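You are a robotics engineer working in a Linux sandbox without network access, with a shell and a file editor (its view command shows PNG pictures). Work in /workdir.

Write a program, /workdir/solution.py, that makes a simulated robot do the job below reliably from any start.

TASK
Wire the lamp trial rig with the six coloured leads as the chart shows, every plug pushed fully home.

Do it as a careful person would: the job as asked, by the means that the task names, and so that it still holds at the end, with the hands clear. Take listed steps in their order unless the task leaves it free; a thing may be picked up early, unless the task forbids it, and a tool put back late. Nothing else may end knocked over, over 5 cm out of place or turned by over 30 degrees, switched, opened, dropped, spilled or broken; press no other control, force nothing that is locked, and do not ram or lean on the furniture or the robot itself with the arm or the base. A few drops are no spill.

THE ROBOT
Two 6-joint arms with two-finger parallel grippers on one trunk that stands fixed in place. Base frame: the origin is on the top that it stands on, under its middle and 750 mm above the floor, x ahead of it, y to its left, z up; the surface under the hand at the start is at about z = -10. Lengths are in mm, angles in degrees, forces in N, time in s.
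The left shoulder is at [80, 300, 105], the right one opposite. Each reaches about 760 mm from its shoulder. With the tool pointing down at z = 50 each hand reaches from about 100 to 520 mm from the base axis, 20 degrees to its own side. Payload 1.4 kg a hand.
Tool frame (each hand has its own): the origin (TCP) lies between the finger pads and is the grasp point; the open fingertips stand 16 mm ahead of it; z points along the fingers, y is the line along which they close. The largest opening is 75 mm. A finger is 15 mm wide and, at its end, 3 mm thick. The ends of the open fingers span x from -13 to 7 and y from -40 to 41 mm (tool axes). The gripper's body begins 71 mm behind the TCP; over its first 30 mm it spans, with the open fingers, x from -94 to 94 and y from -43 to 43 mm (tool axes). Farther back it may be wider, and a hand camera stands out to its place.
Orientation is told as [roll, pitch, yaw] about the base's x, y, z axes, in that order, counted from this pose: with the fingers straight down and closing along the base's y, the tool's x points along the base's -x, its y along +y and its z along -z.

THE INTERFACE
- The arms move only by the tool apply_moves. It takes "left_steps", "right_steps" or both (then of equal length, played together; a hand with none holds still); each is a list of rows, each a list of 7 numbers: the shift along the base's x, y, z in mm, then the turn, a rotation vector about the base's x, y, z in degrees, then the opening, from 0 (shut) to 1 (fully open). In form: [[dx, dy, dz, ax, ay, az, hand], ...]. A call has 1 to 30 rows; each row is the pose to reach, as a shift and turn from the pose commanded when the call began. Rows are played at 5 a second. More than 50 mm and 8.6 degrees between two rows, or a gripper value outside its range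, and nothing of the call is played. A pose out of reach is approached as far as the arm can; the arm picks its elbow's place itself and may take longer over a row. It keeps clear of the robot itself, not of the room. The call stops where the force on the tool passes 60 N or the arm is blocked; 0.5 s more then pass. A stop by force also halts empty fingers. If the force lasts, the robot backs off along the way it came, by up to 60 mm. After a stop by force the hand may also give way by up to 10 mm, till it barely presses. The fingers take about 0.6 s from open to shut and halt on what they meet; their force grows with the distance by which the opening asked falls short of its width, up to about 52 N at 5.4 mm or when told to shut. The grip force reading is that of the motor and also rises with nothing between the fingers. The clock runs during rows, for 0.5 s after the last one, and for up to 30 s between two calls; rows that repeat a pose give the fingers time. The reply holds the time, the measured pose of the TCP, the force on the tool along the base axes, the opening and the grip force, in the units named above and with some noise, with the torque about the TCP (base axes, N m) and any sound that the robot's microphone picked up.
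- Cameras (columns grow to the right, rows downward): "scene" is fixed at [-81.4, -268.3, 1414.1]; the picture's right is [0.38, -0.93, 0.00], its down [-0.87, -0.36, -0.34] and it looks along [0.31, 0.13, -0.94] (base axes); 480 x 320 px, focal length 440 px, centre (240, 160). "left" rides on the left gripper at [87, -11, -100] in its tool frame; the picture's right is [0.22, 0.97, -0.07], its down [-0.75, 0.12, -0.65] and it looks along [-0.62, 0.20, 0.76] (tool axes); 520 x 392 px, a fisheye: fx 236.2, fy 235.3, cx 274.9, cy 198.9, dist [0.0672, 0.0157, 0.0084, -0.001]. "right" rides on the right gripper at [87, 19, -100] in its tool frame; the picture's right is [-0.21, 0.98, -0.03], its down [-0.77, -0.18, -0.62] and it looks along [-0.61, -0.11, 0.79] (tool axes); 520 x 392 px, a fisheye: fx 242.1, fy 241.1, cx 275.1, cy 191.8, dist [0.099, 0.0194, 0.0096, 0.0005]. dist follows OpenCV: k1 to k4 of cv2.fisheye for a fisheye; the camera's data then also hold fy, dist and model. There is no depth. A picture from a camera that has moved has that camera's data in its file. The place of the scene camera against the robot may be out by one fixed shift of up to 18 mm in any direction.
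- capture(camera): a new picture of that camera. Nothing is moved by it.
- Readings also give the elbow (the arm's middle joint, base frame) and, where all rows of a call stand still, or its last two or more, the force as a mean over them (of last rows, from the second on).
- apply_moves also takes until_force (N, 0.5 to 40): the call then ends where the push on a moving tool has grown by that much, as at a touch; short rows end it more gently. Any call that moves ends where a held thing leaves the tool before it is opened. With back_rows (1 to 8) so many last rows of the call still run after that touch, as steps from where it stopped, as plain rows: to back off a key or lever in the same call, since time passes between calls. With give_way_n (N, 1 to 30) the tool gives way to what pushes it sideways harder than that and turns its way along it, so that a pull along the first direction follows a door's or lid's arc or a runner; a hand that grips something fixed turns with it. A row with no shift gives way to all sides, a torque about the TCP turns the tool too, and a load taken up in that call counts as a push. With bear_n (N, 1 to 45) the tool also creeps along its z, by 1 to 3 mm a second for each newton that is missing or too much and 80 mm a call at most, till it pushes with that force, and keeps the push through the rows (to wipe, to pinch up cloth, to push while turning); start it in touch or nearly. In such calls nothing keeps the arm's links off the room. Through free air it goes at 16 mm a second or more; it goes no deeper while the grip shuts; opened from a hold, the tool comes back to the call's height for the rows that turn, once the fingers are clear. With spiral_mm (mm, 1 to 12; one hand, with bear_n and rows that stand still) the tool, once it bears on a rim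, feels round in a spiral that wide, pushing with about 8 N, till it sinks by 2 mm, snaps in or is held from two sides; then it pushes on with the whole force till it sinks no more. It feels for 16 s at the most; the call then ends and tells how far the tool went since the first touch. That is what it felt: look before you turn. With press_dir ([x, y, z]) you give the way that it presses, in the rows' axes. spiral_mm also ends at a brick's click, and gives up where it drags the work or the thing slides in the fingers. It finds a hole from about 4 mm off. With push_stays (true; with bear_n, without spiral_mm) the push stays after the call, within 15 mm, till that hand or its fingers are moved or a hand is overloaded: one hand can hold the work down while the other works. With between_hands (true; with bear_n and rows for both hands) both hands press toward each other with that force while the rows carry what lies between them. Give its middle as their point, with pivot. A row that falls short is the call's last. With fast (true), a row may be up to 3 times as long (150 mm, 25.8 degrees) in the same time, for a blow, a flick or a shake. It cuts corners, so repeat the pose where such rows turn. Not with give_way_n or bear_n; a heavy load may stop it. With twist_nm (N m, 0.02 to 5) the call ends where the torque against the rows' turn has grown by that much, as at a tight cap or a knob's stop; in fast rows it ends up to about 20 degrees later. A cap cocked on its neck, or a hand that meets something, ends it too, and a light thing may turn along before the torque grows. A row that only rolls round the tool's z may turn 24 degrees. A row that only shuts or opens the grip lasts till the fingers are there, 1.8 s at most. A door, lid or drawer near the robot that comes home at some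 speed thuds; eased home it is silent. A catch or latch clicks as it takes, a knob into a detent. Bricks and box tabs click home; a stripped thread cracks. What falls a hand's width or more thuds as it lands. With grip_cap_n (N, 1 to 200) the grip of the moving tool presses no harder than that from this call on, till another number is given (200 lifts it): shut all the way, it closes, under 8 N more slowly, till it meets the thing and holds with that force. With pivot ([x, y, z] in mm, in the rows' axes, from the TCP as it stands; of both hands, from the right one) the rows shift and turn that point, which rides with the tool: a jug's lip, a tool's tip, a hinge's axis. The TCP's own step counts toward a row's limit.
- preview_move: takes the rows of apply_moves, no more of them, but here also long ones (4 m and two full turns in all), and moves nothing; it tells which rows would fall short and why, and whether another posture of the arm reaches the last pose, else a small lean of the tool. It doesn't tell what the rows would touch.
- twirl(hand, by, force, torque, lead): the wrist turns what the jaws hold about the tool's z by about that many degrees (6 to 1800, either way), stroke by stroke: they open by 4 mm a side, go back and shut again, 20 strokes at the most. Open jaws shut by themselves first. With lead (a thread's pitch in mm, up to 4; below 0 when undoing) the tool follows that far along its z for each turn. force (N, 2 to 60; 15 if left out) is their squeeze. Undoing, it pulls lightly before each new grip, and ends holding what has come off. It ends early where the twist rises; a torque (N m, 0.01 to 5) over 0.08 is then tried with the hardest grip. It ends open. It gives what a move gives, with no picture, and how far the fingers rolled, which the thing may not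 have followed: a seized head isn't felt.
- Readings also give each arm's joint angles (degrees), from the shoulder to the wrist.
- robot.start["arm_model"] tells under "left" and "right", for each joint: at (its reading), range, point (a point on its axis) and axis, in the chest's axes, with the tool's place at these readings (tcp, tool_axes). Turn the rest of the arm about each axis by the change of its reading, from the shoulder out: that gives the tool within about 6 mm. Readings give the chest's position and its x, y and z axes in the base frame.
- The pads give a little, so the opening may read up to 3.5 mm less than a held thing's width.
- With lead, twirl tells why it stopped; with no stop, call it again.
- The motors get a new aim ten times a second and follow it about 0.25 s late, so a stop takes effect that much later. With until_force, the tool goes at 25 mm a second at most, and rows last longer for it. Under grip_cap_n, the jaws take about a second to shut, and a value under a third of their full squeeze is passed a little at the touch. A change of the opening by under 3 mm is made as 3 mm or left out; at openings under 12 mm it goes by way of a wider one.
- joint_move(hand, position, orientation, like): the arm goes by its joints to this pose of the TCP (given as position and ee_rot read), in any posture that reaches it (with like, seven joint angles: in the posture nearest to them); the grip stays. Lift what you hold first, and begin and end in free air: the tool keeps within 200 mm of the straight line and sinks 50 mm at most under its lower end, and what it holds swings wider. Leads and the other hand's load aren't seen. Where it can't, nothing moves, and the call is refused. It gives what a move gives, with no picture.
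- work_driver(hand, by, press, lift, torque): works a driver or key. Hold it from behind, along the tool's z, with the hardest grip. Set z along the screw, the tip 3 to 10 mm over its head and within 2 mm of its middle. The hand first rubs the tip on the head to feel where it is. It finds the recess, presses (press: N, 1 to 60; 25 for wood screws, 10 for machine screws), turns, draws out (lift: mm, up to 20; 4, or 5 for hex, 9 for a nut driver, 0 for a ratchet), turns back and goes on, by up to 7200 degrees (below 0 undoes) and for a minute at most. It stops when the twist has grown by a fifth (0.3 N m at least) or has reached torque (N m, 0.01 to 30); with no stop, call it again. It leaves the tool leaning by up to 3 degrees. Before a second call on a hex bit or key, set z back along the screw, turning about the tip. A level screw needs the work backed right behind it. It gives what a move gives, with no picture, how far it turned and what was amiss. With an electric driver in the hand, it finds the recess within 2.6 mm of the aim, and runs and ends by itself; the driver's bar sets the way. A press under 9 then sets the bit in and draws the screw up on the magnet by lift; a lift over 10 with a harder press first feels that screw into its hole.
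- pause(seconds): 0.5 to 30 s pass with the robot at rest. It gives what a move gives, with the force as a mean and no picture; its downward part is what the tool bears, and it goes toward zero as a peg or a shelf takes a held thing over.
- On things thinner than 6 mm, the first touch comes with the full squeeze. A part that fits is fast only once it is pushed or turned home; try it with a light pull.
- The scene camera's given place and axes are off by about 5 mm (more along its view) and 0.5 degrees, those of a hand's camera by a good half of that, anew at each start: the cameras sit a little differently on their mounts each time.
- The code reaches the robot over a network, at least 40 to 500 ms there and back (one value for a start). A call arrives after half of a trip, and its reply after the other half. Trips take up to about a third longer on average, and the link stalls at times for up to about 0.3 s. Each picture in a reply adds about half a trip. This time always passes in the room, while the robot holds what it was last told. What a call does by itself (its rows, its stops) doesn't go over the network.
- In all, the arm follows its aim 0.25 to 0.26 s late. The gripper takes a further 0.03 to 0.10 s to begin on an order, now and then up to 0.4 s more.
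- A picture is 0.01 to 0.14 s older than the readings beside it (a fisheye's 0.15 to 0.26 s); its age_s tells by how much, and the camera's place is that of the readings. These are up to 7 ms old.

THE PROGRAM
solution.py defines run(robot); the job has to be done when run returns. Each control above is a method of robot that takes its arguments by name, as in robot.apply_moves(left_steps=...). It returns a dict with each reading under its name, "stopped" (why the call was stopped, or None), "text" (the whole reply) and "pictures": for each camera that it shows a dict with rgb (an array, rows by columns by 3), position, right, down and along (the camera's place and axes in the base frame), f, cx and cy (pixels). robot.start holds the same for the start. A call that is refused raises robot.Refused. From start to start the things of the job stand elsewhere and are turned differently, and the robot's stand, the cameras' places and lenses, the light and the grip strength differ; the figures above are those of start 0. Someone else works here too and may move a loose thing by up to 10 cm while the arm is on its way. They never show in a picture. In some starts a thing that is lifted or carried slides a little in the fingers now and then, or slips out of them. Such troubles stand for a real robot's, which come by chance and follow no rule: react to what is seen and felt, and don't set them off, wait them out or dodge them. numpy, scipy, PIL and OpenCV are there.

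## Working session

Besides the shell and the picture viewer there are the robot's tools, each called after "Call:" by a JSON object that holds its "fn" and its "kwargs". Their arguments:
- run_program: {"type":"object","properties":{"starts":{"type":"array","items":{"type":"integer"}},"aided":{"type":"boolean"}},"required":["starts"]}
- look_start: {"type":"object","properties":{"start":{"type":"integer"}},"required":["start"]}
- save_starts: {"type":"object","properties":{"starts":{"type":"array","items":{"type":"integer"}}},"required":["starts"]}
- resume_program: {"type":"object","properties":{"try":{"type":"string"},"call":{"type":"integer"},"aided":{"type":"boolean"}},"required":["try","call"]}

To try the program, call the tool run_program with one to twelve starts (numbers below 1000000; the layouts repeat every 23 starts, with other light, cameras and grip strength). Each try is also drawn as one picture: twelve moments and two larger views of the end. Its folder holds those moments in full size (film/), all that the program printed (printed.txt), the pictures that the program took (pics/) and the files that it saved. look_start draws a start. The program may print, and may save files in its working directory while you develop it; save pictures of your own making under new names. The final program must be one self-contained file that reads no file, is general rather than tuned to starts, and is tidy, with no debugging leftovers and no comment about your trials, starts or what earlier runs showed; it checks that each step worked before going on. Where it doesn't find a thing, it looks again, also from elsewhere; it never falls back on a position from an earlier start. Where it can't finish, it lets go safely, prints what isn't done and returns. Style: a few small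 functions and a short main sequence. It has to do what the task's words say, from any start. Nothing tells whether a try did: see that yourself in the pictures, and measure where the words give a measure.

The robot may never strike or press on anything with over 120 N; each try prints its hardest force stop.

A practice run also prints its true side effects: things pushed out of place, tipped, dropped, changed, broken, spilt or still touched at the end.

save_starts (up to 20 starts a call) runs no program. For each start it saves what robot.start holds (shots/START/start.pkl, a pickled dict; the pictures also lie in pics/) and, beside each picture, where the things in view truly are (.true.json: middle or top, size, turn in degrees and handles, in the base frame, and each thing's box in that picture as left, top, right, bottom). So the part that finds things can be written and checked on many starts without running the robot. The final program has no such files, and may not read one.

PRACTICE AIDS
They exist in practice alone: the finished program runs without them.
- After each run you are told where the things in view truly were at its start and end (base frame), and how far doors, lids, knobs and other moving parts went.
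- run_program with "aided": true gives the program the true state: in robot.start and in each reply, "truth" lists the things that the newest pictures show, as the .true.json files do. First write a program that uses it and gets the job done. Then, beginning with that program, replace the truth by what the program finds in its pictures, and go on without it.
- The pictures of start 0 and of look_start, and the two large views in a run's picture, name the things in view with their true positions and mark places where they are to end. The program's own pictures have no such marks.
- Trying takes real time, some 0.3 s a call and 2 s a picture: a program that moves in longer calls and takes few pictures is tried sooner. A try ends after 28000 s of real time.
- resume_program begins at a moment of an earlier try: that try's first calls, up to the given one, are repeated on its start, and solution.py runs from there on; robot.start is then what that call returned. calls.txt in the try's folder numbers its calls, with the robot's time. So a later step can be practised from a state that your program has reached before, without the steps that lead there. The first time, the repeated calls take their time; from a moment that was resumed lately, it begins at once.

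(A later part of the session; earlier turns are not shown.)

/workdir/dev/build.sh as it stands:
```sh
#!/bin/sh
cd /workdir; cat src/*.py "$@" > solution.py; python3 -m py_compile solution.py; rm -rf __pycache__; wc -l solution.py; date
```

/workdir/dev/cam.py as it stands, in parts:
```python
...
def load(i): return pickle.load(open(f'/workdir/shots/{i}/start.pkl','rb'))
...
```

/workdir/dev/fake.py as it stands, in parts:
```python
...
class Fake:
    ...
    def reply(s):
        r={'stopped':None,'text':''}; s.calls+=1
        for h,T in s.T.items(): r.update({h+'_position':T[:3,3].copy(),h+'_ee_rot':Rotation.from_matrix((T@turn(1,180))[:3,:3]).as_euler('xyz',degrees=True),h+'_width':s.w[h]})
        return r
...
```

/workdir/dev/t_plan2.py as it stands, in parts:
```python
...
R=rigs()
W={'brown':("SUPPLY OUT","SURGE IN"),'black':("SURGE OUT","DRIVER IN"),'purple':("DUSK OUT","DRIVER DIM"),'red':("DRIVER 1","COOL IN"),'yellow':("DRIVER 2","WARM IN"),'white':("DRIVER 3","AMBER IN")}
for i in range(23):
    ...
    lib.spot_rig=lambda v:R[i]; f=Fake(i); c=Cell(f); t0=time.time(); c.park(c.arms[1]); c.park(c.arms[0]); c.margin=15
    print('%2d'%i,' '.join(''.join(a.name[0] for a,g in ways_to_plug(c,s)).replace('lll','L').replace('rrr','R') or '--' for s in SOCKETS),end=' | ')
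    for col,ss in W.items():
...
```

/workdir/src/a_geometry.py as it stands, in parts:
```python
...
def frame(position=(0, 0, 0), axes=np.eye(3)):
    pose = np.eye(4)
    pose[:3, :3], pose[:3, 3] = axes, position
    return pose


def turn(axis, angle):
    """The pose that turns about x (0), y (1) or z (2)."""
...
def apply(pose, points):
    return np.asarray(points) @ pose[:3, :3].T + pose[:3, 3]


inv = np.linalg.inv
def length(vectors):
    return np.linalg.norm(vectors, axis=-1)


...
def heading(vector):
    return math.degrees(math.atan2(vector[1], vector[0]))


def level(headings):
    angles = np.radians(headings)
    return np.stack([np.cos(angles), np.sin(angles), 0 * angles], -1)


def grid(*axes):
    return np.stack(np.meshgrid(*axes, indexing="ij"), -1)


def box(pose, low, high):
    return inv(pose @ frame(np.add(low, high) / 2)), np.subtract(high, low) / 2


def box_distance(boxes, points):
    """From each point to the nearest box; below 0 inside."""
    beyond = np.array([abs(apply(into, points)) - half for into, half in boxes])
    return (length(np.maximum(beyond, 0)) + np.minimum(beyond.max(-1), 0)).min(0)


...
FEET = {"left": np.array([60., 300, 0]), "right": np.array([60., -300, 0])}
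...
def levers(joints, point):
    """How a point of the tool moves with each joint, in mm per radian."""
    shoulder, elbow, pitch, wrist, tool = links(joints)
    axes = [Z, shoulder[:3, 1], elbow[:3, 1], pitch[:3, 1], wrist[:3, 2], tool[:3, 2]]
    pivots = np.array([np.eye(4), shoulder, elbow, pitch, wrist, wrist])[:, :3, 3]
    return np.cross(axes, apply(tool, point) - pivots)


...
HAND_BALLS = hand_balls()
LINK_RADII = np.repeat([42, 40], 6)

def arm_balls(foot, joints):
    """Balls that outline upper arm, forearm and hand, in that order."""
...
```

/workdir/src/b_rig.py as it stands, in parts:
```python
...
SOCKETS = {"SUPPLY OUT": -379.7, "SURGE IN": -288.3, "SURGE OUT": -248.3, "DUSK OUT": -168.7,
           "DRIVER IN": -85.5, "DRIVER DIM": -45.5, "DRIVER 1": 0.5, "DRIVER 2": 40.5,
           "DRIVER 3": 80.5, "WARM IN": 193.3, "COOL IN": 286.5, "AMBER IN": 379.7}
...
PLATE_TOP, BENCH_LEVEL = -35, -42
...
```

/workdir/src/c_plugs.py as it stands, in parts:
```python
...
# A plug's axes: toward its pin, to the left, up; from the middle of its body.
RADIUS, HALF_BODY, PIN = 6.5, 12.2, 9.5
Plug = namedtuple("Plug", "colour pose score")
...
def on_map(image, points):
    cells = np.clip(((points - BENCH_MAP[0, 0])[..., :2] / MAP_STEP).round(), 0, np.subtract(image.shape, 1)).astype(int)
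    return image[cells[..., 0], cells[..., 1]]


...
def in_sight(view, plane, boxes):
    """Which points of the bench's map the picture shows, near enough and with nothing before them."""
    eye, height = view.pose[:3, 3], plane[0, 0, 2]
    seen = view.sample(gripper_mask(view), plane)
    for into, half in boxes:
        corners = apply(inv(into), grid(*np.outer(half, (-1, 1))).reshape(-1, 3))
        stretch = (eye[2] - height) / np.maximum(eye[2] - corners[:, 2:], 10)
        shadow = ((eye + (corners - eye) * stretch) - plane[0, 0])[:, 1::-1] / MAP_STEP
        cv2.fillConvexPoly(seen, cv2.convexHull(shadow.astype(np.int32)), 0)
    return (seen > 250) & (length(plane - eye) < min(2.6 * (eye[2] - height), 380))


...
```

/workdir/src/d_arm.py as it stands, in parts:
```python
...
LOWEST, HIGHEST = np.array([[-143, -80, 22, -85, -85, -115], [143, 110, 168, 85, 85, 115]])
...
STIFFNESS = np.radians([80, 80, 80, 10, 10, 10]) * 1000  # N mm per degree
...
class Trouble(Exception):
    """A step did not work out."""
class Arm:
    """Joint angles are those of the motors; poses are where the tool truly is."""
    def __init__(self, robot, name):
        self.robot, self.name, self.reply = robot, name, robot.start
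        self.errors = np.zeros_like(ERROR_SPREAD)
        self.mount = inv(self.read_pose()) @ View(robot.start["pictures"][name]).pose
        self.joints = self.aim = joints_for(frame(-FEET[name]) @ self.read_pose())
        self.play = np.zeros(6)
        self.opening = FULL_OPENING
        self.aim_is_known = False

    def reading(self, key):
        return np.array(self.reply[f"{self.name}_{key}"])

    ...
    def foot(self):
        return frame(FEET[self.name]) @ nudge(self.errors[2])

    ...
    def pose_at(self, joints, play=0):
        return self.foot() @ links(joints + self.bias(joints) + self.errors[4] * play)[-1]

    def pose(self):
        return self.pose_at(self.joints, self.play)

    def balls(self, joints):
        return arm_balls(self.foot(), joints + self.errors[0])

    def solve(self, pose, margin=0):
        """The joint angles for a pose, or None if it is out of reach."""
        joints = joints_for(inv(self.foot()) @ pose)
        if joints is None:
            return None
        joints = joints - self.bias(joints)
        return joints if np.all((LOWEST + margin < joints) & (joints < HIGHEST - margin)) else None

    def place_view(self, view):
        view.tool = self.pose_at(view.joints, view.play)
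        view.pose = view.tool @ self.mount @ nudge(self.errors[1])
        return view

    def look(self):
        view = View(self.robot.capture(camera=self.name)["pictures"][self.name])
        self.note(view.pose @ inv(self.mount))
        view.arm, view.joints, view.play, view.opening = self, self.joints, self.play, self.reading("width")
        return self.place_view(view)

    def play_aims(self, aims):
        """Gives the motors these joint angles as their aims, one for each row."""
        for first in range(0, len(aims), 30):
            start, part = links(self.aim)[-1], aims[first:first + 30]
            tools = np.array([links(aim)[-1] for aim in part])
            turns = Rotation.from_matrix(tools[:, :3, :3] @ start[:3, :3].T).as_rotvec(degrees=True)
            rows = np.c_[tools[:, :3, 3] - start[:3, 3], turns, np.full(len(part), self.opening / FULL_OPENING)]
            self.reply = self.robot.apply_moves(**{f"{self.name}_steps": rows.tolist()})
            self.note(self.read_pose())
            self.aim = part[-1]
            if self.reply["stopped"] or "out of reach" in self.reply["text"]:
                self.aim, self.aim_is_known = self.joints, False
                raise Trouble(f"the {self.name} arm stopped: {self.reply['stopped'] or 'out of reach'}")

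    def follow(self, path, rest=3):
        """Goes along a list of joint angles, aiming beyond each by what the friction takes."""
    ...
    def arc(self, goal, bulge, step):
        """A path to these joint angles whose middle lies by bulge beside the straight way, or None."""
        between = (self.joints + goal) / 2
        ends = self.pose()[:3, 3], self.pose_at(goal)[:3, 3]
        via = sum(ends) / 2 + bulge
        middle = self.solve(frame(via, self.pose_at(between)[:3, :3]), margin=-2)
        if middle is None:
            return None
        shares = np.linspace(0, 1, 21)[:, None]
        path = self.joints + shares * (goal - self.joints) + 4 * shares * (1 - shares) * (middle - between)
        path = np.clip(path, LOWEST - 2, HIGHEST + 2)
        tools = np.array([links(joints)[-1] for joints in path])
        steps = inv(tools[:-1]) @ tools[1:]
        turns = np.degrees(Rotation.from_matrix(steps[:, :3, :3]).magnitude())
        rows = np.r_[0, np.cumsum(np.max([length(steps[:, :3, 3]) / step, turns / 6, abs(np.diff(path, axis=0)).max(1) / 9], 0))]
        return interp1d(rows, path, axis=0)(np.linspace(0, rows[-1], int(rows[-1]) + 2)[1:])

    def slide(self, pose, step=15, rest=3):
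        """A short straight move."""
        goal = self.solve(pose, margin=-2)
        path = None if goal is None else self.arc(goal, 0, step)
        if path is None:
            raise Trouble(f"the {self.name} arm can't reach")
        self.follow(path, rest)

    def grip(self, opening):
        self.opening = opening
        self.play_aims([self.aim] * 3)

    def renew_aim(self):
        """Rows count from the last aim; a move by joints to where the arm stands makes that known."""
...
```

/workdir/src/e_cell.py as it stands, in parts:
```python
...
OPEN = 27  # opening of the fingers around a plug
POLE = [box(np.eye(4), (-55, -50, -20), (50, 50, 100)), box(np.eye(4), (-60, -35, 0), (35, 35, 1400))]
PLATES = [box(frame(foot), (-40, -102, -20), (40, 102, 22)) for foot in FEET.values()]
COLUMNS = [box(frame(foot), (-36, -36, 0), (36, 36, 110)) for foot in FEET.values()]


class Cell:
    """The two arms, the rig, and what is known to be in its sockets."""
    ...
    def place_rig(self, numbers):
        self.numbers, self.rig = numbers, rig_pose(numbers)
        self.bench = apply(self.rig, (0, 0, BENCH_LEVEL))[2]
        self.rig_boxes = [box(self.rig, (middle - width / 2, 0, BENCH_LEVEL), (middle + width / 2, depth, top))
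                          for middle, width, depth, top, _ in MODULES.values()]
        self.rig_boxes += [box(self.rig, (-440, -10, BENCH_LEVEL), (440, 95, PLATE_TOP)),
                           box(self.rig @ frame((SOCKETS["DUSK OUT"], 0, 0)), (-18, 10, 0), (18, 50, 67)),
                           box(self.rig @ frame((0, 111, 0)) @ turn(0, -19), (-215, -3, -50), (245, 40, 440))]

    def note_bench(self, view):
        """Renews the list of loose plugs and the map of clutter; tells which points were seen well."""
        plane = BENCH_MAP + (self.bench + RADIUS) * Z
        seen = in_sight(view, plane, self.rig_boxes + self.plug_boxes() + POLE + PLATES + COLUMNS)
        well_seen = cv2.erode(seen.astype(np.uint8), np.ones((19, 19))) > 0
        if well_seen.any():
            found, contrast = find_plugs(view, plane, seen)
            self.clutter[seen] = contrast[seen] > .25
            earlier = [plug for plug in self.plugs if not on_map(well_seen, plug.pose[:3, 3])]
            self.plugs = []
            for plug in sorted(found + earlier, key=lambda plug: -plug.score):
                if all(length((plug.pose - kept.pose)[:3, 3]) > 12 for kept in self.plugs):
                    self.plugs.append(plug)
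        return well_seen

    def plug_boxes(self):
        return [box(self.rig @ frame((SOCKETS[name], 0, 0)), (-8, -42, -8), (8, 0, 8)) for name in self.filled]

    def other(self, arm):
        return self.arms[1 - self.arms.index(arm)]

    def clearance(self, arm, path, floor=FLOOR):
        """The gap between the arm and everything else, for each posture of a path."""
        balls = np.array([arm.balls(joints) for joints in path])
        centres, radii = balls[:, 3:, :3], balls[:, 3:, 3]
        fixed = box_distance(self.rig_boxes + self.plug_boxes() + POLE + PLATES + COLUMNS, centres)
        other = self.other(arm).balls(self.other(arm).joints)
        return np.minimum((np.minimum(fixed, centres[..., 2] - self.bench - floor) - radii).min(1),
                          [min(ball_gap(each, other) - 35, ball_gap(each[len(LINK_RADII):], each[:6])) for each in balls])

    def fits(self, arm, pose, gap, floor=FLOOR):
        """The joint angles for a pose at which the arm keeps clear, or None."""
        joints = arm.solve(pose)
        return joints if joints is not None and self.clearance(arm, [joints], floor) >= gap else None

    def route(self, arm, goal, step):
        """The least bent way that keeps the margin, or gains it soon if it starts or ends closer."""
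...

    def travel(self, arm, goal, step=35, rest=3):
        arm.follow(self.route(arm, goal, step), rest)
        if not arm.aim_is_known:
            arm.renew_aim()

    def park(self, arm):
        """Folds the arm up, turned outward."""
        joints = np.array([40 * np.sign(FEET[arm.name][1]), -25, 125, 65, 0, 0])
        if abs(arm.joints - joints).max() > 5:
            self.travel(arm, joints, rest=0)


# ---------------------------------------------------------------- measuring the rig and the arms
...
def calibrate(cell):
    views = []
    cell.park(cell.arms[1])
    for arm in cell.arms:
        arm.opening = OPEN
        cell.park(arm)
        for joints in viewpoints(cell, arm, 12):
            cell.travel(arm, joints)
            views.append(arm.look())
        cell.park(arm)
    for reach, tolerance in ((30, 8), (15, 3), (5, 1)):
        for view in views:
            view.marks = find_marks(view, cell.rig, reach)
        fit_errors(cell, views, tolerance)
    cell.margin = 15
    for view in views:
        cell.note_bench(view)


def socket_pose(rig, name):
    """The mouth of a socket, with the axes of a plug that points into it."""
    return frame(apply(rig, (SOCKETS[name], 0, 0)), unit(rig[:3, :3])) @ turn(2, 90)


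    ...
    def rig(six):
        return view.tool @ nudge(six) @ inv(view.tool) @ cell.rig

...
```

View /workdir/v/a.png

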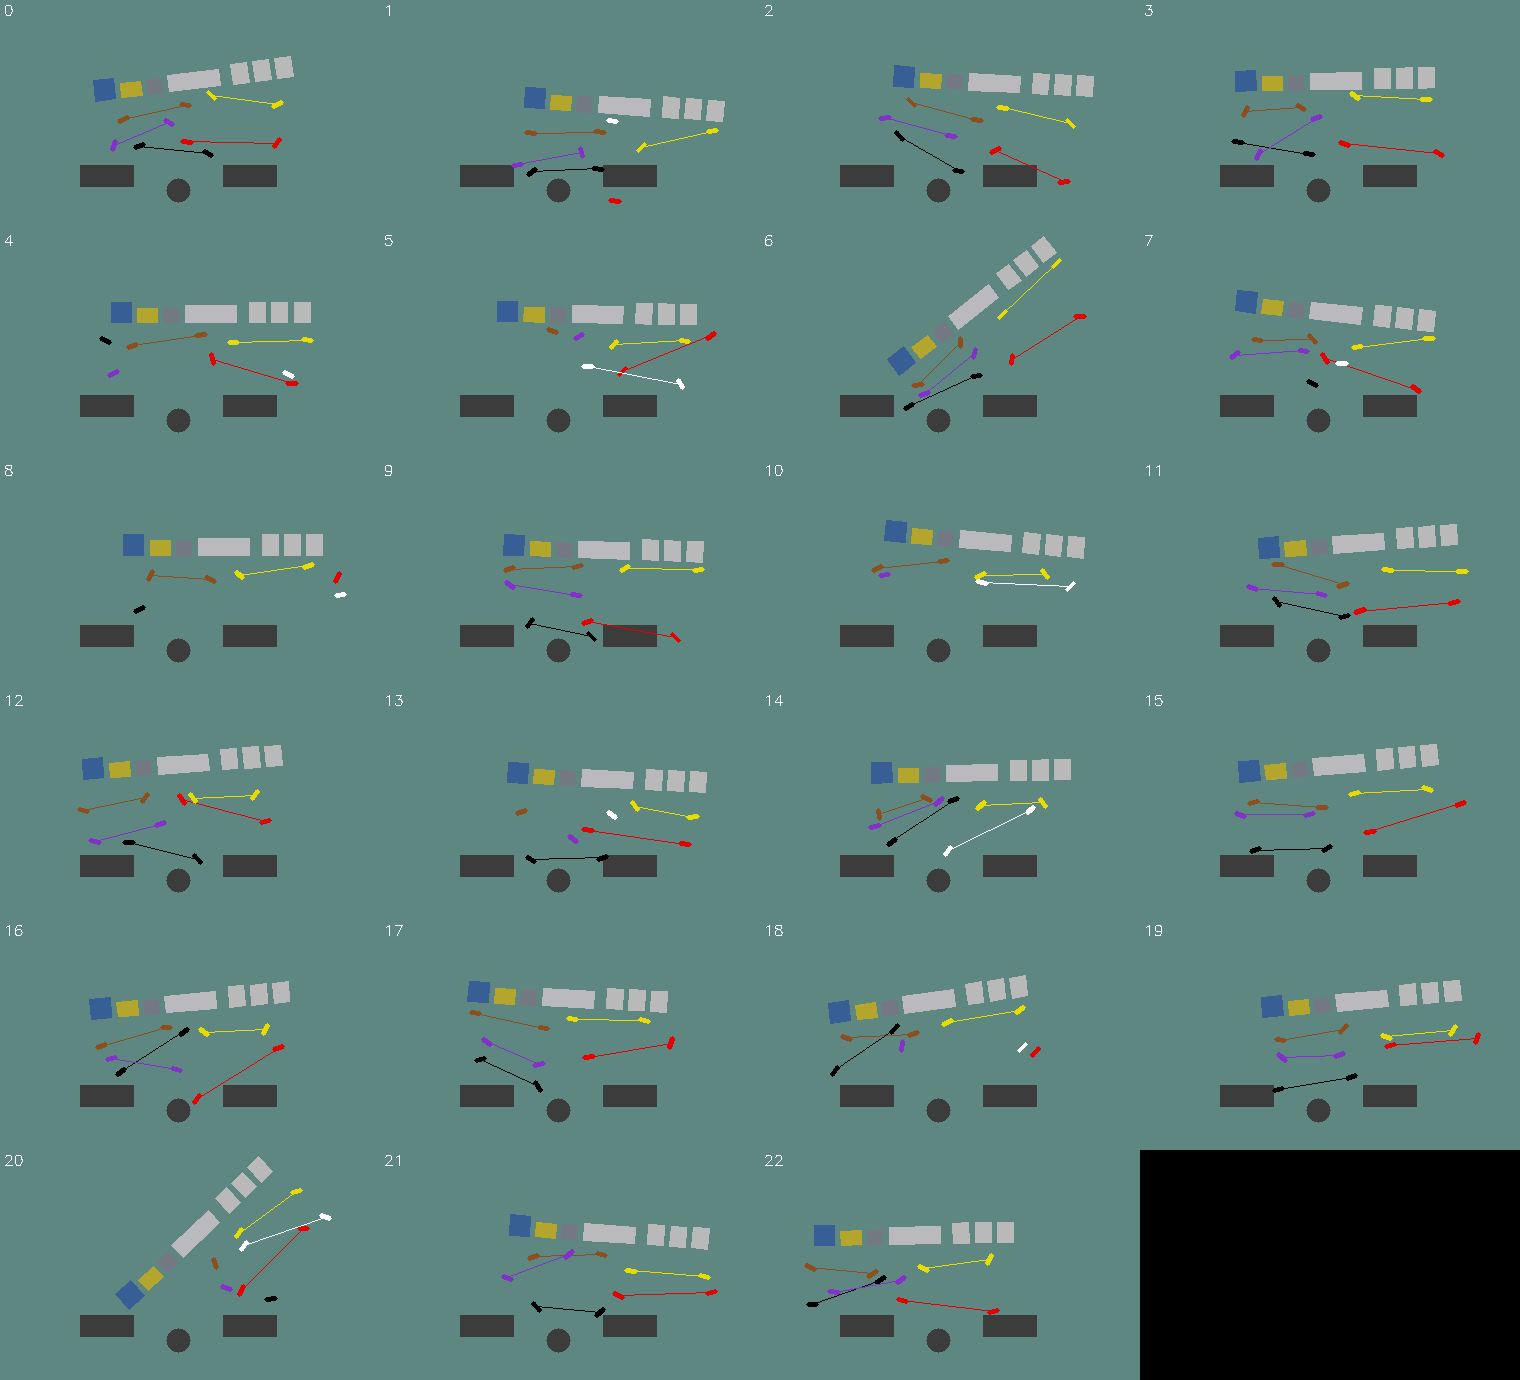

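```bash
cd /workdir && python3 - <<'EOF'
import re
def sub(f,a,b,n=1):
    s=open(f).read(); assert a in s,(f,a); open(f,'w').write(s.replace(a,b) if n==0 else s.replace(a,b,n))
sub('src/a_geometry.py','''def box(pose, low, high):
    return inv(pose @ frame(np.add(low, high) / 2)), np.subtract(high, low) / 2
''','''def box(pose, low, high, rounding=0):
    """A box, grown to all sides by rounding."""
    return inv(pose @ frame(np.add(low, high) / 2)), np.subtract(high, low) / 2, rounding
''')
sub('src/a_geometry.py','''    beyond = np.array([abs(apply(into, points)) - half for into, half in boxes])
    return (length(np.maximum(beyond, 0)) + np.minimum(beyond.max(-1), 0)).min(0)
''','''    beyond = np.array([abs(apply(into, points)) - half for into, half, _ in boxes])
    distances = length(np.maximum(beyond, 0)) + np.minimum(beyond.max(-1), 0)
    return (distances.T - [rounding for _, _, rounding in boxes]).T.min(0)
''')
sub('src/a_geometry.py','LINK_RADII = np.repeat([42, 40], 6)','LINK_RADII = [50, 36, 36, 36, 36, 44] + [40] * 6')
sub('src/c_plugs.py','''    for into, half in boxes:
        corners = apply(inv(into), grid(*np.outer(half, (-1, 1))).reshape(-1, 3))''','''    for into, half, rounding in boxes:
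        corners = apply(inv(into), grid(*np.outer(half + rounding, (-1, 1))).reshape(-1, 3))''')
sub('src/c_plugs.py','6.5, 12.2, 9.5','6.5, 12.2, 9')
sub('src/d_arm.py','''        self.aim_is_known = False

''','''        self.aim_is_known = self.snapped = False
        self.tip = None  # pose of the held plug's tip in the tool's axes
        self.parked = np.array([40 * np.sign(FEET[name][1]), -25, 125, 65, 0, 0])

''')
sub('src/d_arm.py','''            self.aim = part[-1]
''','''            self.aim = part[-1]
            self.snapped |= "snap" in str(self.reply.get("heard"))
''')
sub('src/d_arm.py','''    def grip(self, opening):''','''    def press(self, pose, force, rest=2):
        """Aims so far beyond this pose of the plug's tip that the soft joints push along the plug."""
        joints = self.reach(pose @ inv(self.tip))
        aim = joints + levers(joints, self.tip[:3, 3]) @ pose[:3, 0] * force / STIFFNESS
        self.play_aims([*np.linspace(self.aim, aim, int(abs(aim - self.aim).max() / 3) + 2)[1:]] + [aim] * rest)

    def grip(self, opening):''')
sub('src/d_arm.py','''    def place_view(self, view):''','''    def reach(self, pose):
        joints = self.solve(pose, margin=-3)
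        if joints is None:
            raise Trouble(f"the {self.name} arm can't reach")
        return joints

    def place_view(self, view):''')
sub('src/d_arm.py','''        goal = self.solve(pose, margin=-2)
        path = None if goal is None else self.arc(goal, 0, step)
        if path is None:
            raise Trouble(f"the {self.name} arm can't reach")
        self.follow(path, rest)
''','''        goal = self.reach(pose)
        path = self.arc(goal, 0, step)
        self.follow(np.linspace(self.joints, goal, 12) if path is None else path, rest)
''')
sub('src/d_arm.py','''self.pose_at(between)[:3, :3]), margin=-2)''','''self.pose_at(between)[:3, :3]), margin=-3)''')
sub('src/d_arm.py','LOWEST - 2, HIGHEST + 2','LOWEST - 3, HIGHEST + 3')
sub('src/d_arm.py','''        return arm_balls(self.foot(), joints + self.errors[0])
''','''        balls = arm_balls(self.foot(), joints + self.errors[0])
        if self.tip is None:
            return balls
        return np.vstack([balls, [*(self.pose_at(joints) @ self.tip)[:3, 3], RADIUS]])
''')
sub('src/e_cell.py','''POLE = [box(np.eye(4), (-55, -50, -20), (50, 50, 100)), box(np.eye(4), (-60, -35, 0), (35, 35, 1400))]
PLATES = [box(frame(foot), (-40, -102, -20), (40, 102, 22)) for foot in FEET.values()]
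COLUMNS = [box(frame(foot), (-36, -36, 0), (36, 36, 110)) for foot in FEET.values()]
''','''STAND = [box(frame(), -20 * Z, 32 * Z, 54), box(frame(), 0 * Z, 95 * Z, 32), box(frame(), -40 * X, 1400 * Z, 18)]
STAND += [box(frame(foot), (-44, -110, -20), (44, 110, 3)) for foot in FEET.values()]
STAND += [box(frame(foot), 0 * Z, 70 * Z, 33) for foot in FEET.values()]
''')
sub('src/e_cell.py','self.rig_boxes + self.plug_boxes() + POLE + PLATES + COLUMNS','self.obstacles()',0)
sub('src/e_cell.py','''    def plug_boxes(self):
        return [box(self.rig @ frame((SOCKETS[name], 0, 0)), (-8, -42, -8), (8, 0, 8)) for name in self.filled]
''','''    def obstacles(self):
        plugs = [box(self.rig @ frame(SOCKETS[name] * X), -34 * Y, 0 * Y, 8) for name in self.filled]
        return self.rig_boxes + plugs + STAND
''')
sub('src/e_cell.py','other = self.other(arm).balls(self.other(arm).joints)','other = self.other(arm).balls(self.other(arm).parked)')
sub('src/e_cell.py','''    def travel(self, arm, goal, step=35, rest=3):
        arm.follow(self.route(arm, goal, step), rest)
        if not arm.aim_is_known:
            arm.renew_aim()

    def park(self, arm):
        """Folds the arm up, turned outward."""
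        joints = np.array([40 * np.sign(FEET[arm.name][1]), -25, 125, 65, 0, 0])
        if abs(arm.joints - joints).max() > 5:
            self.travel(arm, joints, rest=0)
''','''    def travel(self, arm, goal, step=35, rest=3):
        """Only one arm is out at a time."""
        if goal is not arm.parked:
            self.park(self.other(arm))
        arm.follow(self.route(arm, goal, step), rest)
        if not arm.aim_is_known:
            arm.renew_aim()

    def park(self, arm):
        if abs(arm.joints - arm.parked).max() > 5:
            self.travel(arm, arm.parked, rest=0)
''')
sub('src/e_cell.py','''    cell.park(cell.arms[1])
    for arm in cell.arms:''','''    for arm in cell.arms:''')
sub('src/e_cell.py','''            views.append(arm.look())
        cell.park(arm)
''','''            views.append(arm.look())
''')
EOF
cat > src/f_plan.py <<'EOF'
# ---------------------------------------------------------------- choosing how to take a plug

HOVER = frame(60 * Z)
TIP = frame((HALF_BODY + PIN) * X)
STAND_OFF = frame((-20, 0, 28))
# grip: the tool's pose in the plug's axes; lean: the hand's turn about the plug as it is pushed in.
Grasp = namedtuple("Grasp", "arm grip lean", defaults=[0])


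def grip_pose(tilt, back=0, flip=0, lean=0):
    """The fingertips at the plug's underside, back mm behind its middle, the hand tilted back by tilt."""
    underside = frame(-back * X) @ turn(2, flip) @ turn(0, lean) @ frame(-RADIUS * Z)
    return underside @ turn(1, 180 - tilt) @ frame((-1 - 5 * np.sign(tilt), 0, -15))


PLUGGING_GRIPS = [grip_pose(tilt, back=8) for tilt in (35, 40, 29)]
MOVING_GRIPS = [grip_pose(tilt, flip=flip) for tilt in (0, 20, -20, 35, -35) for flip in (0, 180)]


def taking_posture(cell, grasp, pose):
    """The joint angles with which a plug that lies at this pose is gripped, or None."""
    joints = cell.fits(grasp.arm, pose @ grasp.grip, gap=3, floor=-8)
    if joints is not None and cell.fits(grasp.arm, HOVER @ pose @ grasp.grip, gap=6) is not None:
        return joints


def plugging_pose(cell, grasp, socket, place):
    """The tool's pose with the plug's tip at this place before the socket."""
    return socket_pose(cell.rig, socket) @ place @ turn(0, grasp.lean) @ inv(TIP) @ grasp.grip


def ways_to_plug(cell, socket):
    """The most upright grasps with which a plug can be pushed into this socket, the nearer arm first."""
    def works(grasp):
        before, home, beyond = (plugging_pose(cell, grasp, socket, place)
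                                for place in (STAND_OFF, frame(PIN * X), frame((20, 0, 40))))
        return grasp.arm.solve(beyond, margin=5) is not None and all(
            cell.fits(grasp.arm, pose, gap=3) is not None for pose in (before, home))

    arms = sorted(cell.arms, key=lambda arm: length(FEET[arm.name] - socket_pose(cell.rig, socket)[:3, 3]))
    for leans in ([0], [-20, 20], [-40, 40], [-55, 55]):
        grasps = list(filter(works, itertools.starmap(Grasp, itertools.product(arms, PLUGGING_GRIPS, leans))))
        if grasps:
            return grasps
    raise Trouble(f"{socket} is out of reach")


def swing(cell, pose, side):
    """How far a plug is turned away from the rig, counted the way round that leaves its lead unlooped.

    side is 1 for the lead's left end and -1 for its right one."""
    return (heading(pose[:3, 0]) - cell.numbers[3] - 90 * side + 180) % 360 - 180 + 90 * side


def turns_by(start, end, angle):
    """Whether the hand, between these postures, turns by that angle and not the other way round."""
    return start is not None and end is not None and abs((end - start) @ (1, 0, 0, 0, 0, -1) - angle) < 180


def plan_plugging(cell, plug, socket, side):
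    for grasp in ways_to_plug(cell, socket):
        end = grasp.arm.solve(plugging_pose(cell, grasp, socket, STAND_OFF))
        if turns_by(taking_posture(cell, grasp, plug.pose), end, -swing(cell, plug.pose, side)):
            return grasp, None


def places_to_lay(cell, plug, socket, side, anchor):
    """Places for a plug and the turn to each; first those that are bare and bend its lead gently."""
    start, mouth = plug.pose[:3, 3], socket_pose(cell.rig, socket)[:3, 3]
    spots = start + cell.random.uniform((-260, -260, 0), (260, 260, 0), (3000, 3))
    swings = cell.random.uniform(-150, 150, len(spots))
    turns = swings - swing(cell, plug.pose, side)
    bent = apply(plug.pose, 140 * (np.sinc(turns / 360)[:, None] * level(turns / 2) - X))
    costs = length(spots - bent) + .6 * abs(turns) + 1500 * on_map(cv2.blur(cell.clutter, (35, 35)), spots)
    allowed = apply(inv(cell.rig), spots)[:, 1] < -70
    if anchor is not None:
        allowed &= length(spots - anchor) < max(length(start - anchor), length(mouth - anchor))
    return [(frame(spots[i], plug.pose[:3, :3]) @ turn(2, turns[i]), turns[i]) for i in np.argsort(costs) if allowed[i]]


def plan_moving(cell, plug, socket, side, anchor):
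    """A grasp and a place to lay the plug from where it can be plugged in, even if it swings back."""
    grasps = itertools.starmap(Grasp, itertools.product(cell.arms, MOVING_GRIPS))
    starts = [(grasp, taking_posture(cell, grasp, plug.pose)) for grasp in grasps]
    starts = [start for start in starts if start[1] is not None]
    later = ways_to_plug(cell, socket)
    for place, angle in places_to_lay(cell, plug, socket, side, anchor) if starts else []:
        swung = (place @ frame(-30 * X) @ turn(2, by) @ frame(30 * X) for by in (-25, 25, 0))
        if all(any(taking_posture(cell, grasp, pose) is not None for grasp in later) for pose in swung):
            for grasp, joints in starts:
                if turns_by(joints, taking_posture(cell, grasp, place), angle):
                    return grasp, place
    raise Trouble(f"the {plug.colour} plug can't be reached")


EOF
cat > src/g_task.py <<'EOF'
# ---------------------------------------------------------------- the job

CHART = {"brown": ("SUPPLY OUT", "SURGE IN"), "black": ("SURGE OUT", "DRIVER IN"),
         "purple": ("DUSK OUT", "DRIVER DIM"), "red": ("DRIVER 1", "COOL IN"),
         "yellow": ("DRIVER 2", "WARM IN"), "white": ("DRIVER 3", "AMBER IN")}
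FEELING = [(0, -.5), (0, -3.5), (0, 2.5), (2.5, -1), (-2.5, -1), (0, -6.5), (0, 5.5)]  # left of and over the hole


def look_at(cell, spot):
    """Looks down on a spot of the bench; tells which points of the map were seen well."""
    postures = [(arm, arm.solve(frame(spot) @ turn(2, yaw) @ turn(1, 180 - tilt) @ frame((-25, 0, -140))))
                for arm in cell.arms for yaw in range(0, 360, 30) for tilt in (-35, -15, 5, 25)]
    for arm, joints in sorted((each for each in postures if each[1] is not None),
                              key=lambda each: length(each[1] - each[0].joints)):
        if cell.clearance(arm, [joints]) > 20:
            cell.travel(arm, joints)
            return cell.note_bench(arm.look())
    return np.zeros(cell.clutter.shape, bool)


def loose_plugs(cell, colour):
    return [plug for plug in cell.plugs if plug.colour == colour]


def search(cell, colour):
    """The loose plugs of a lead; looks over the bench till as many are known as there should be."""
    count = len(set(CHART[colour]) - cell.filled)
    middle = np.mean([SOCKETS[name] for name in CHART[colour]])
    offsets = grid(np.arange(-480, 481, 40), np.arange(-280, 161, 40), [0]).reshape(-1, 3)
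    spots = apply(cell.rig, offsets[length(offsets).argsort()] + (middle, -210, BENCH_LEVEL))
    spots = spots[(box_distance(STAND, spots) > 10) & (spots[:, 0] > -100)]
    while len(loose_plugs(cell, colour)) < count and len(spots):
        spots = spots[~on_map(look_at(cell, spots[0]), spots) & (length(spots - spots[0]) > 70)]
    if not loose_plugs(cell, colour):
        raise Trouble(f"no loose {colour} plug is to be seen")
    return loose_plugs(cell, colour)[:count]


def holds_plug(arm):
    return 10 < arm.reading("width") < 14.3


def hover(cell, grasp, plug):
    """Looks at the plug from just over the place to grip it; gives it as seen, if it still lies there."""
    cell.travel(grasp.arm, grasp.arm.reach(HOVER @ plug.pose @ grasp.grip))
    cell.plugs = [other for other in cell.plugs if other is not plug]
    cell.note_bench(grasp.arm.look())
    for seen in loose_plugs(cell, plug.colour):
        if length((seen.pose - plug.pose)[:3, 3]) < 15 and seen.pose[:3, 0] @ plug.pose[:3, 0] > .9:
            return seen


def take(cell, grasp, plug):
    arm = grasp.arm
    cell.plugs = [other for other in cell.plugs if other is not plug]
    arm.slide(frame(10 * Z) @ plug.pose @ grasp.grip, rest=0)
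    arm.slide(frame(-3 * Z) @ plug.pose @ grasp.grip, step=5, rest=2)
    arm.grip(0)
    held = inv(arm.pose()) @ plug.pose
    arm.tip = frame(held[:3, 3] * (1, 0, 1)) @ turn(1, heading((held[0, 0], -held[2, 0]))) @ TIP
    arm.slide(HOVER @ plug.pose @ grasp.grip, rest=0)
    if not holds_plug(arm):
        raise Trouble(f"the {plug.colour} plug was not gripped")


def release(arm, away):
    arm.grip(22)
    arm.tip = None
    arm.slide(frame(away) @ arm.pose(), rest=0)
    arm.opening = OPEN


def lay(cell, arm, pose):
    cell.travel(arm, arm.reach(HOVER @ pose), step=20, rest=0)
    arm.slide(pose, rest=1)
    release(arm, HOVER[:3, 3])


def push_in(cell, arm, socket, lean, offset):
    """Sets the pin on at this offset from the hole, and pushes harder as long as it sinks in."""
    def measure():
        seen = see_socket(cell, arm.look(), socket) @ turn(0, lean)
        return seen, (inv(seen) @ arm.pose() @ arm.tip)[:3, 3]

    mouth, _ = measure()
    aim = np.subtract(offset, (0, 1))
    for last in (False, False, True):
        arm.press(mouth @ frame((0, *aim)), 1.5)
        _, touch = measure()
        if last or length(touch[1:] - offset) < 1.5:
            break
        aim = aim - .7 * (touch[1:] - offset)
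        arm.press(mouth @ frame((touch[0] - 9, *aim)), 0)
    tip = touch
    for force in (7, 12, 17, 23, 30, 40):
        arm.press(mouth @ frame((tip[0] + 2, *touch[1:])), force)
        _, tip = measure()
        if arm.snapped or tip[0] - touch[0] < .07 * force:
            break
    if not arm.snapped:
        arm.press(mouth @ frame(touch), -3, rest=1)
        arm.press(mouth @ frame(touch - 9 * X), 0)
    else:
        arm.press(mouth @ frame(tip), 0)


def plug_in(cell, grasp, socket):
    arm = grasp.arm
    cell.travel(arm, arm.reach(plugging_pose(cell, grasp, socket, STAND_OFF)), step=20, rest=0)
    arm.slide(plugging_pose(cell, grasp, socket, frame((-10, 0, -2))), step=8)
    arm.snapped = False
    for offset in FEELING:
        if not holds_plug(arm):
            raise Trouble(f"the plug for {socket} slipped")
        push_in(cell, arm, socket, grasp.lean, offset)
        if arm.snapped:
            cell.filled.add(socket)
            return release(arm, cell.rig[:3, :3] @ (0, -10, 40))
    raise Trouble(f"the plug didn't go into {socket}")


def plan(cell, colour):
    """The next step for a lead: a plug, its socket, a grasp, and a place if it has to be laid there first."""
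    plugs = sorted(search(cell, colour), key=lambda plug: apply(inv(cell.rig) @ plug.pose, 100 * X)[0])
    ends = [end for end in zip((plugs[0], plugs[-1]), CHART[colour], (1, -1)) if end[1] not in cell.filled]
    anchor = next((socket_pose(cell.rig, name)[:3, 3] for name in CHART[colour] if name in cell.filled), None)
    for end in ends:
        way = plan_plugging(cell, *end)
        if way:
            return *end[:2], *way
    return *ends[0][:2], *plan_moving(cell, *ends[0], anchor)


def step(cell, colour):
    plug, socket, grasp, place = plan(cell, colour)
    plug = hover(cell, grasp, plug)
    if plug is None:
        return
    take(cell, grasp, plug)
    if place is None:
        plug_in(cell, grasp, socket)
    else:
        lay(cell, grasp.arm, place @ grasp.grip)
        cell.plugs.insert(0, plug._replace(pose=place))


def let_go(cell):
    for arm in cell.arms:
        if arm.tip is not None:
            tip = arm.pose() @ arm.tip
            back = max(apply(inv(cell.rig), tip[:3, 3])[1] + 70, 0) * cell.rig[:3, 1]
            arm.slide(frame(-back) @ arm.pose())
            arm.slide(frame((cell.bench + 10 - tip[2, 3]) * Z) @ arm.pose())
            release(arm, HOVER[:3, 3])


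def wire(cell):
    for colour in ("brown", "purple", "black", "yellow", "white", "red"):
        for _ in range(10):
            if cell.filled >= set(CHART[colour]):
                break
            try:
                step(cell, colour)
            except Trouble as trouble:
                log("TROUBLE", trouble)
                let_go(cell)
    for arm in cell.arms:
        cell.park(arm)
    print("not done:", sorted(set(SOCKETS) - cell.filled))


def run(robot):
    cell = Cell(robot)
    calibrate(cell)
    wire(cell)
EOF
cat > dev/hook.py <<'EOF'
import pickle as _pk, time as _t, traceback as _tb, copy as _cp, os as _os
np.set_printoptions(precision=1,suppress=True,linewidth=200)
VIEWS=[]; CELLS=[]; CALLS=[]; SNAPS={}; EVENTS=[]; _f=open('dev.txt','w'); _t0=_t.time(); _stack=[]
def log(*a): print('%4d %4.0f v%d'%(len(CALLS),CALLS[-1][2].get('time_s',0) if CALLS else 0,len(VIEWS)-1),*a,file=_f,flush=True)
_look=Arm.look
def _l(s): v=_look(s); v.call=len(CALLS); v.tip=s.tip; v.why=list(_stack); v.filled=set(CELLS[0].filled); VIEWS.append(v); return v
Arm.look=_l
_ci=Cell.__init__
def _c(s,r): CELLS.append(s); _ci(s,r)
Cell.__init__=_c
def _s(a):
    if isinstance(a,Plug): return '%s%s %.2f'%(a.colour,_s(a.pose),a.score)
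    if isinstance(a,Grasp): return '%s(t%.0f,l%d)'%(a.arm.name,np.degrees(np.arctan2(a.grip[0,2],-a.grip[2,2])),a.lean)+'F'*int(a.grip[1,1]<0)
    if isinstance(a,Arm): return a.name
    if isinstance(a,(Cell,View)): return ''
    if isinstance(a,np.ndarray): return '(%.0f,%.0f,%.0f|%.0f)'%(*a[:3,3],heading(a[:3,0])) if a.shape==(4,4) else str(a) if a.size<8 else ''
    if isinstance(a,(tuple,list)): return '['+' '.join(filter(None,map(_s,a)))+']'
    return '%.2f'%a if isinstance(a,float) else str(a)
def _plain(a):
    if isinstance(a,Arm): return a.name
    if isinstance(a,(Cell,View)): return None
    if isinstance(a,(tuple,list)): return [_plain(x) for x in a]
    return None if isinstance(a,np.ndarray) and a.size>1000 else a
def _state(c):
    d={k:_cp.deepcopy(v) for k,v in c.__dict__.items() if k not in('arms','plugs')}; d['clutter']=d['clutter'].astype(np.float16)
    return dict(cell=d,plugs=[tuple(p) for p in c.plugs],arms=[{k:_cp.deepcopy(v) for k,v in a.__dict__.items() if k not in('robot','reply')} for a in c.arms])
def _wrap(n):
    g=globals()[n]
    def f(*a,**k):
        if n=='step': SNAPS[len(CALLS)]=_state(a[0]); log('== step',_s(a))
        _stack.append(n); c0=len(CALLS)
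        try: r=g(*a,**k)
        finally: _stack.pop()
        EVENTS.append((n,c0,len(CALLS),_plain(a),_plain(r)))
        if n=='take': log(n,a[1].arm.reading('width'),a[1].arm.tip[:3,3])
        elif n=='push_in': log(n,_s(a[2:]),a[1].snapped)
        elif n!='step': log(n,_s(a) if n in('look_at',) else '',_s(r))
        return r
    globals()[n]=f
for _n in 'step plan hover take push_in look_at lay drag let_go see_held is_home'.split():
    if _n in globals(): _wrap(_n)
_ss=see_socket
def see_socket(c,v,n):
    r=_ss(c,v,n); a=v.arm
    if a.tip is not None: log('    F',getattr(a,'F',0),'tip',(inv(r)@a.pose()@a.tip)[:3,3])
    return r
_pr=Arm.press
def _p(s,p,F,*a,**k): s.F=F; return _pr(s,p,F,*a,**k)
Arm.press=_p
class _R:
    def __init__(s,r): s.r=r; s.start=r.start; s.Refused=r.Refused
    def __getattr__(s,n):
        def f(**k):
            r=getattr(s.r,n)(**k); CALLS.append((n,k,{a:b for a,b in r.items() if a!='pictures'}))
            x={a:r[a] for a in set(r)-set(s.start) if 'mean' not in a and 'allow' not in a and a not in('taken','truth')}
            if x or r['stopped']: log('EXTRA',x,r['stopped'])
            return r
        return f
_run=run
def _resume(robot,name,call):
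    S=_pk.load(open(f'/workdir/runs/{name}/log.pkl','rb'))['snaps'][call]; c=Cell.__new__(Cell); c.__dict__.update(S['cell']); c.clutter=c.clutter.astype(float); CELLS.append(c)
    c.plugs=[Plug(*p) for p in S['plugs']]; c.arms=[]
    for d in S['arms']: a=Arm.__new__(Arm); a.__dict__.update(d); a.robot=robot; a.reply=robot.start; c.arms.append(a)
    CALLS.extend([('old',{},{})]*call); wire(c)
def run(robot):
    try: _resume(_R(robot),*RESUME) if 'RESUME' in globals() else _run(_R(robot))
    except Exception: log(_tb.format_exc()); raise
    finally:
        c=CELLS[0]; log('end',sorted(set(SOCKETS)-c.filled),'real %.0f'%(_t.time()-_t0))
        _pk.dump(dict(numbers=c.numbers,bench=c.bench,errors=[a.errors for a in c.arms],calls=CALLS,start=robot.start,snaps=SNAPS,events=EVENTS,
                      views=[dict(v.__dict__,arm=v.arm.name,rgb=None) for v in VIEWS]),open('log.pkl','wb'))
EOF
sed -i 's/ways_to_plug(c,s)).replace/ways_to_plug(c,s)).replace/' dev/t_plan2.py; ls runs/011_start0/pics | head -5; df -h /workdir | tail -1; dev/build.sh dev/hook.py
```

```text
000_left.json
000_left.png
000_right.json
000_right.png
000_scene.json
/dev/vda        252G  2.0G   80G   3% /
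1052 solution.py
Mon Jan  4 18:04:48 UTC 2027
```

Call:
{"fn": "run_program", "kwargs": {"starts": [0], "aided": true}}

```text
start 0: the program ran to its end; ended at 513 s after 344 calls; force stops 0; side effects: none; picture: runs/014_start0/film.png
truly, at the start (base frame, mm): brown rig lead middle [354.0, 109.0, -7.0]; brown lead plug middle [298.0, 231.0, -3.0], turned 26.0 degrees; brown lead plug middle [358.0, -30.0, -3.0], turned 170.0 degrees; black rig lead middle [202.0, 20.0, -7.0]; black lead plug middle [186.0, 164.0, -3.0], turned 24.0 degrees; black lead plug middle [154.0, -124.0, -3.0], turned 153.0 degrees; purple rig lead middle [279.0, 173.0, -7.0]; purple lead plug middle [188.0, 270.0, -3.0], turned -113.0 degrees; purple lead plug middle [285.0, 41.0, -3.0], turned -33.0 degrees; red rig lead middle [165.0, -233.0, -7.0]; red lead plug middle [205.0, -36.0, -3.0], turned -7.0 degrees; red lead plug middle [199.0, -412.0, -3.0], turned -126.0 degrees; yellow rig lead middle [338.0, -274.0, -7.0]; yellow lead plug middle [400.0, -140.0, -3.0], turned -45.0 degrees; yellow lead plug middle [362.0, -416.0, -3.0], turned -150.0 degrees; white rig lead middle [303.0, -326.0, -7.0]
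truly, at the end (base frame, mm): brown rig lead middle [306.0, 239.0, 22.0]; brown lead plug middle [374.0, 305.0, 31.0], turned -66.0 degrees; brown lead plug middle [385.0, 215.0, 32.0], turned -83.0 degrees; black rig lead middle [208.0, 27.0, -7.0]; black lead plug middle [186.0, 168.0, -3.0], turned 27.0 degrees; black lead plug middle [159.0, -117.0, -3.0], turned 150.0 degrees; purple rig lead middle [333.0, 22.0, 20.0]; purple lead plug middle [398.0, 98.0, 32.0], turned -83.0 degrees; purple lead plug middle [412.0, -23.0, 32.0], turned 111.0 degrees; red rig lead middle [354.0, -217.0, 15.0]; red lead plug middle [417.0, -68.0, 32.0], turned -78.0 degrees; red lead plug middle [449.0, -348.0, 31.0], turned -88.0 degrees; yellow rig lead middle [357.0, -194.0, 13.0]; yellow lead plug middle [421.0, -107.0, 31.0], turned -72.0 degrees; yellow lead plug middle [439.0, -256.0, 32.0], turned -87.0 degrees; white rig lead middle [370.0, -300.0, 14.0]
not done: ['DRIVER IN', 'SURGE OUT']
```

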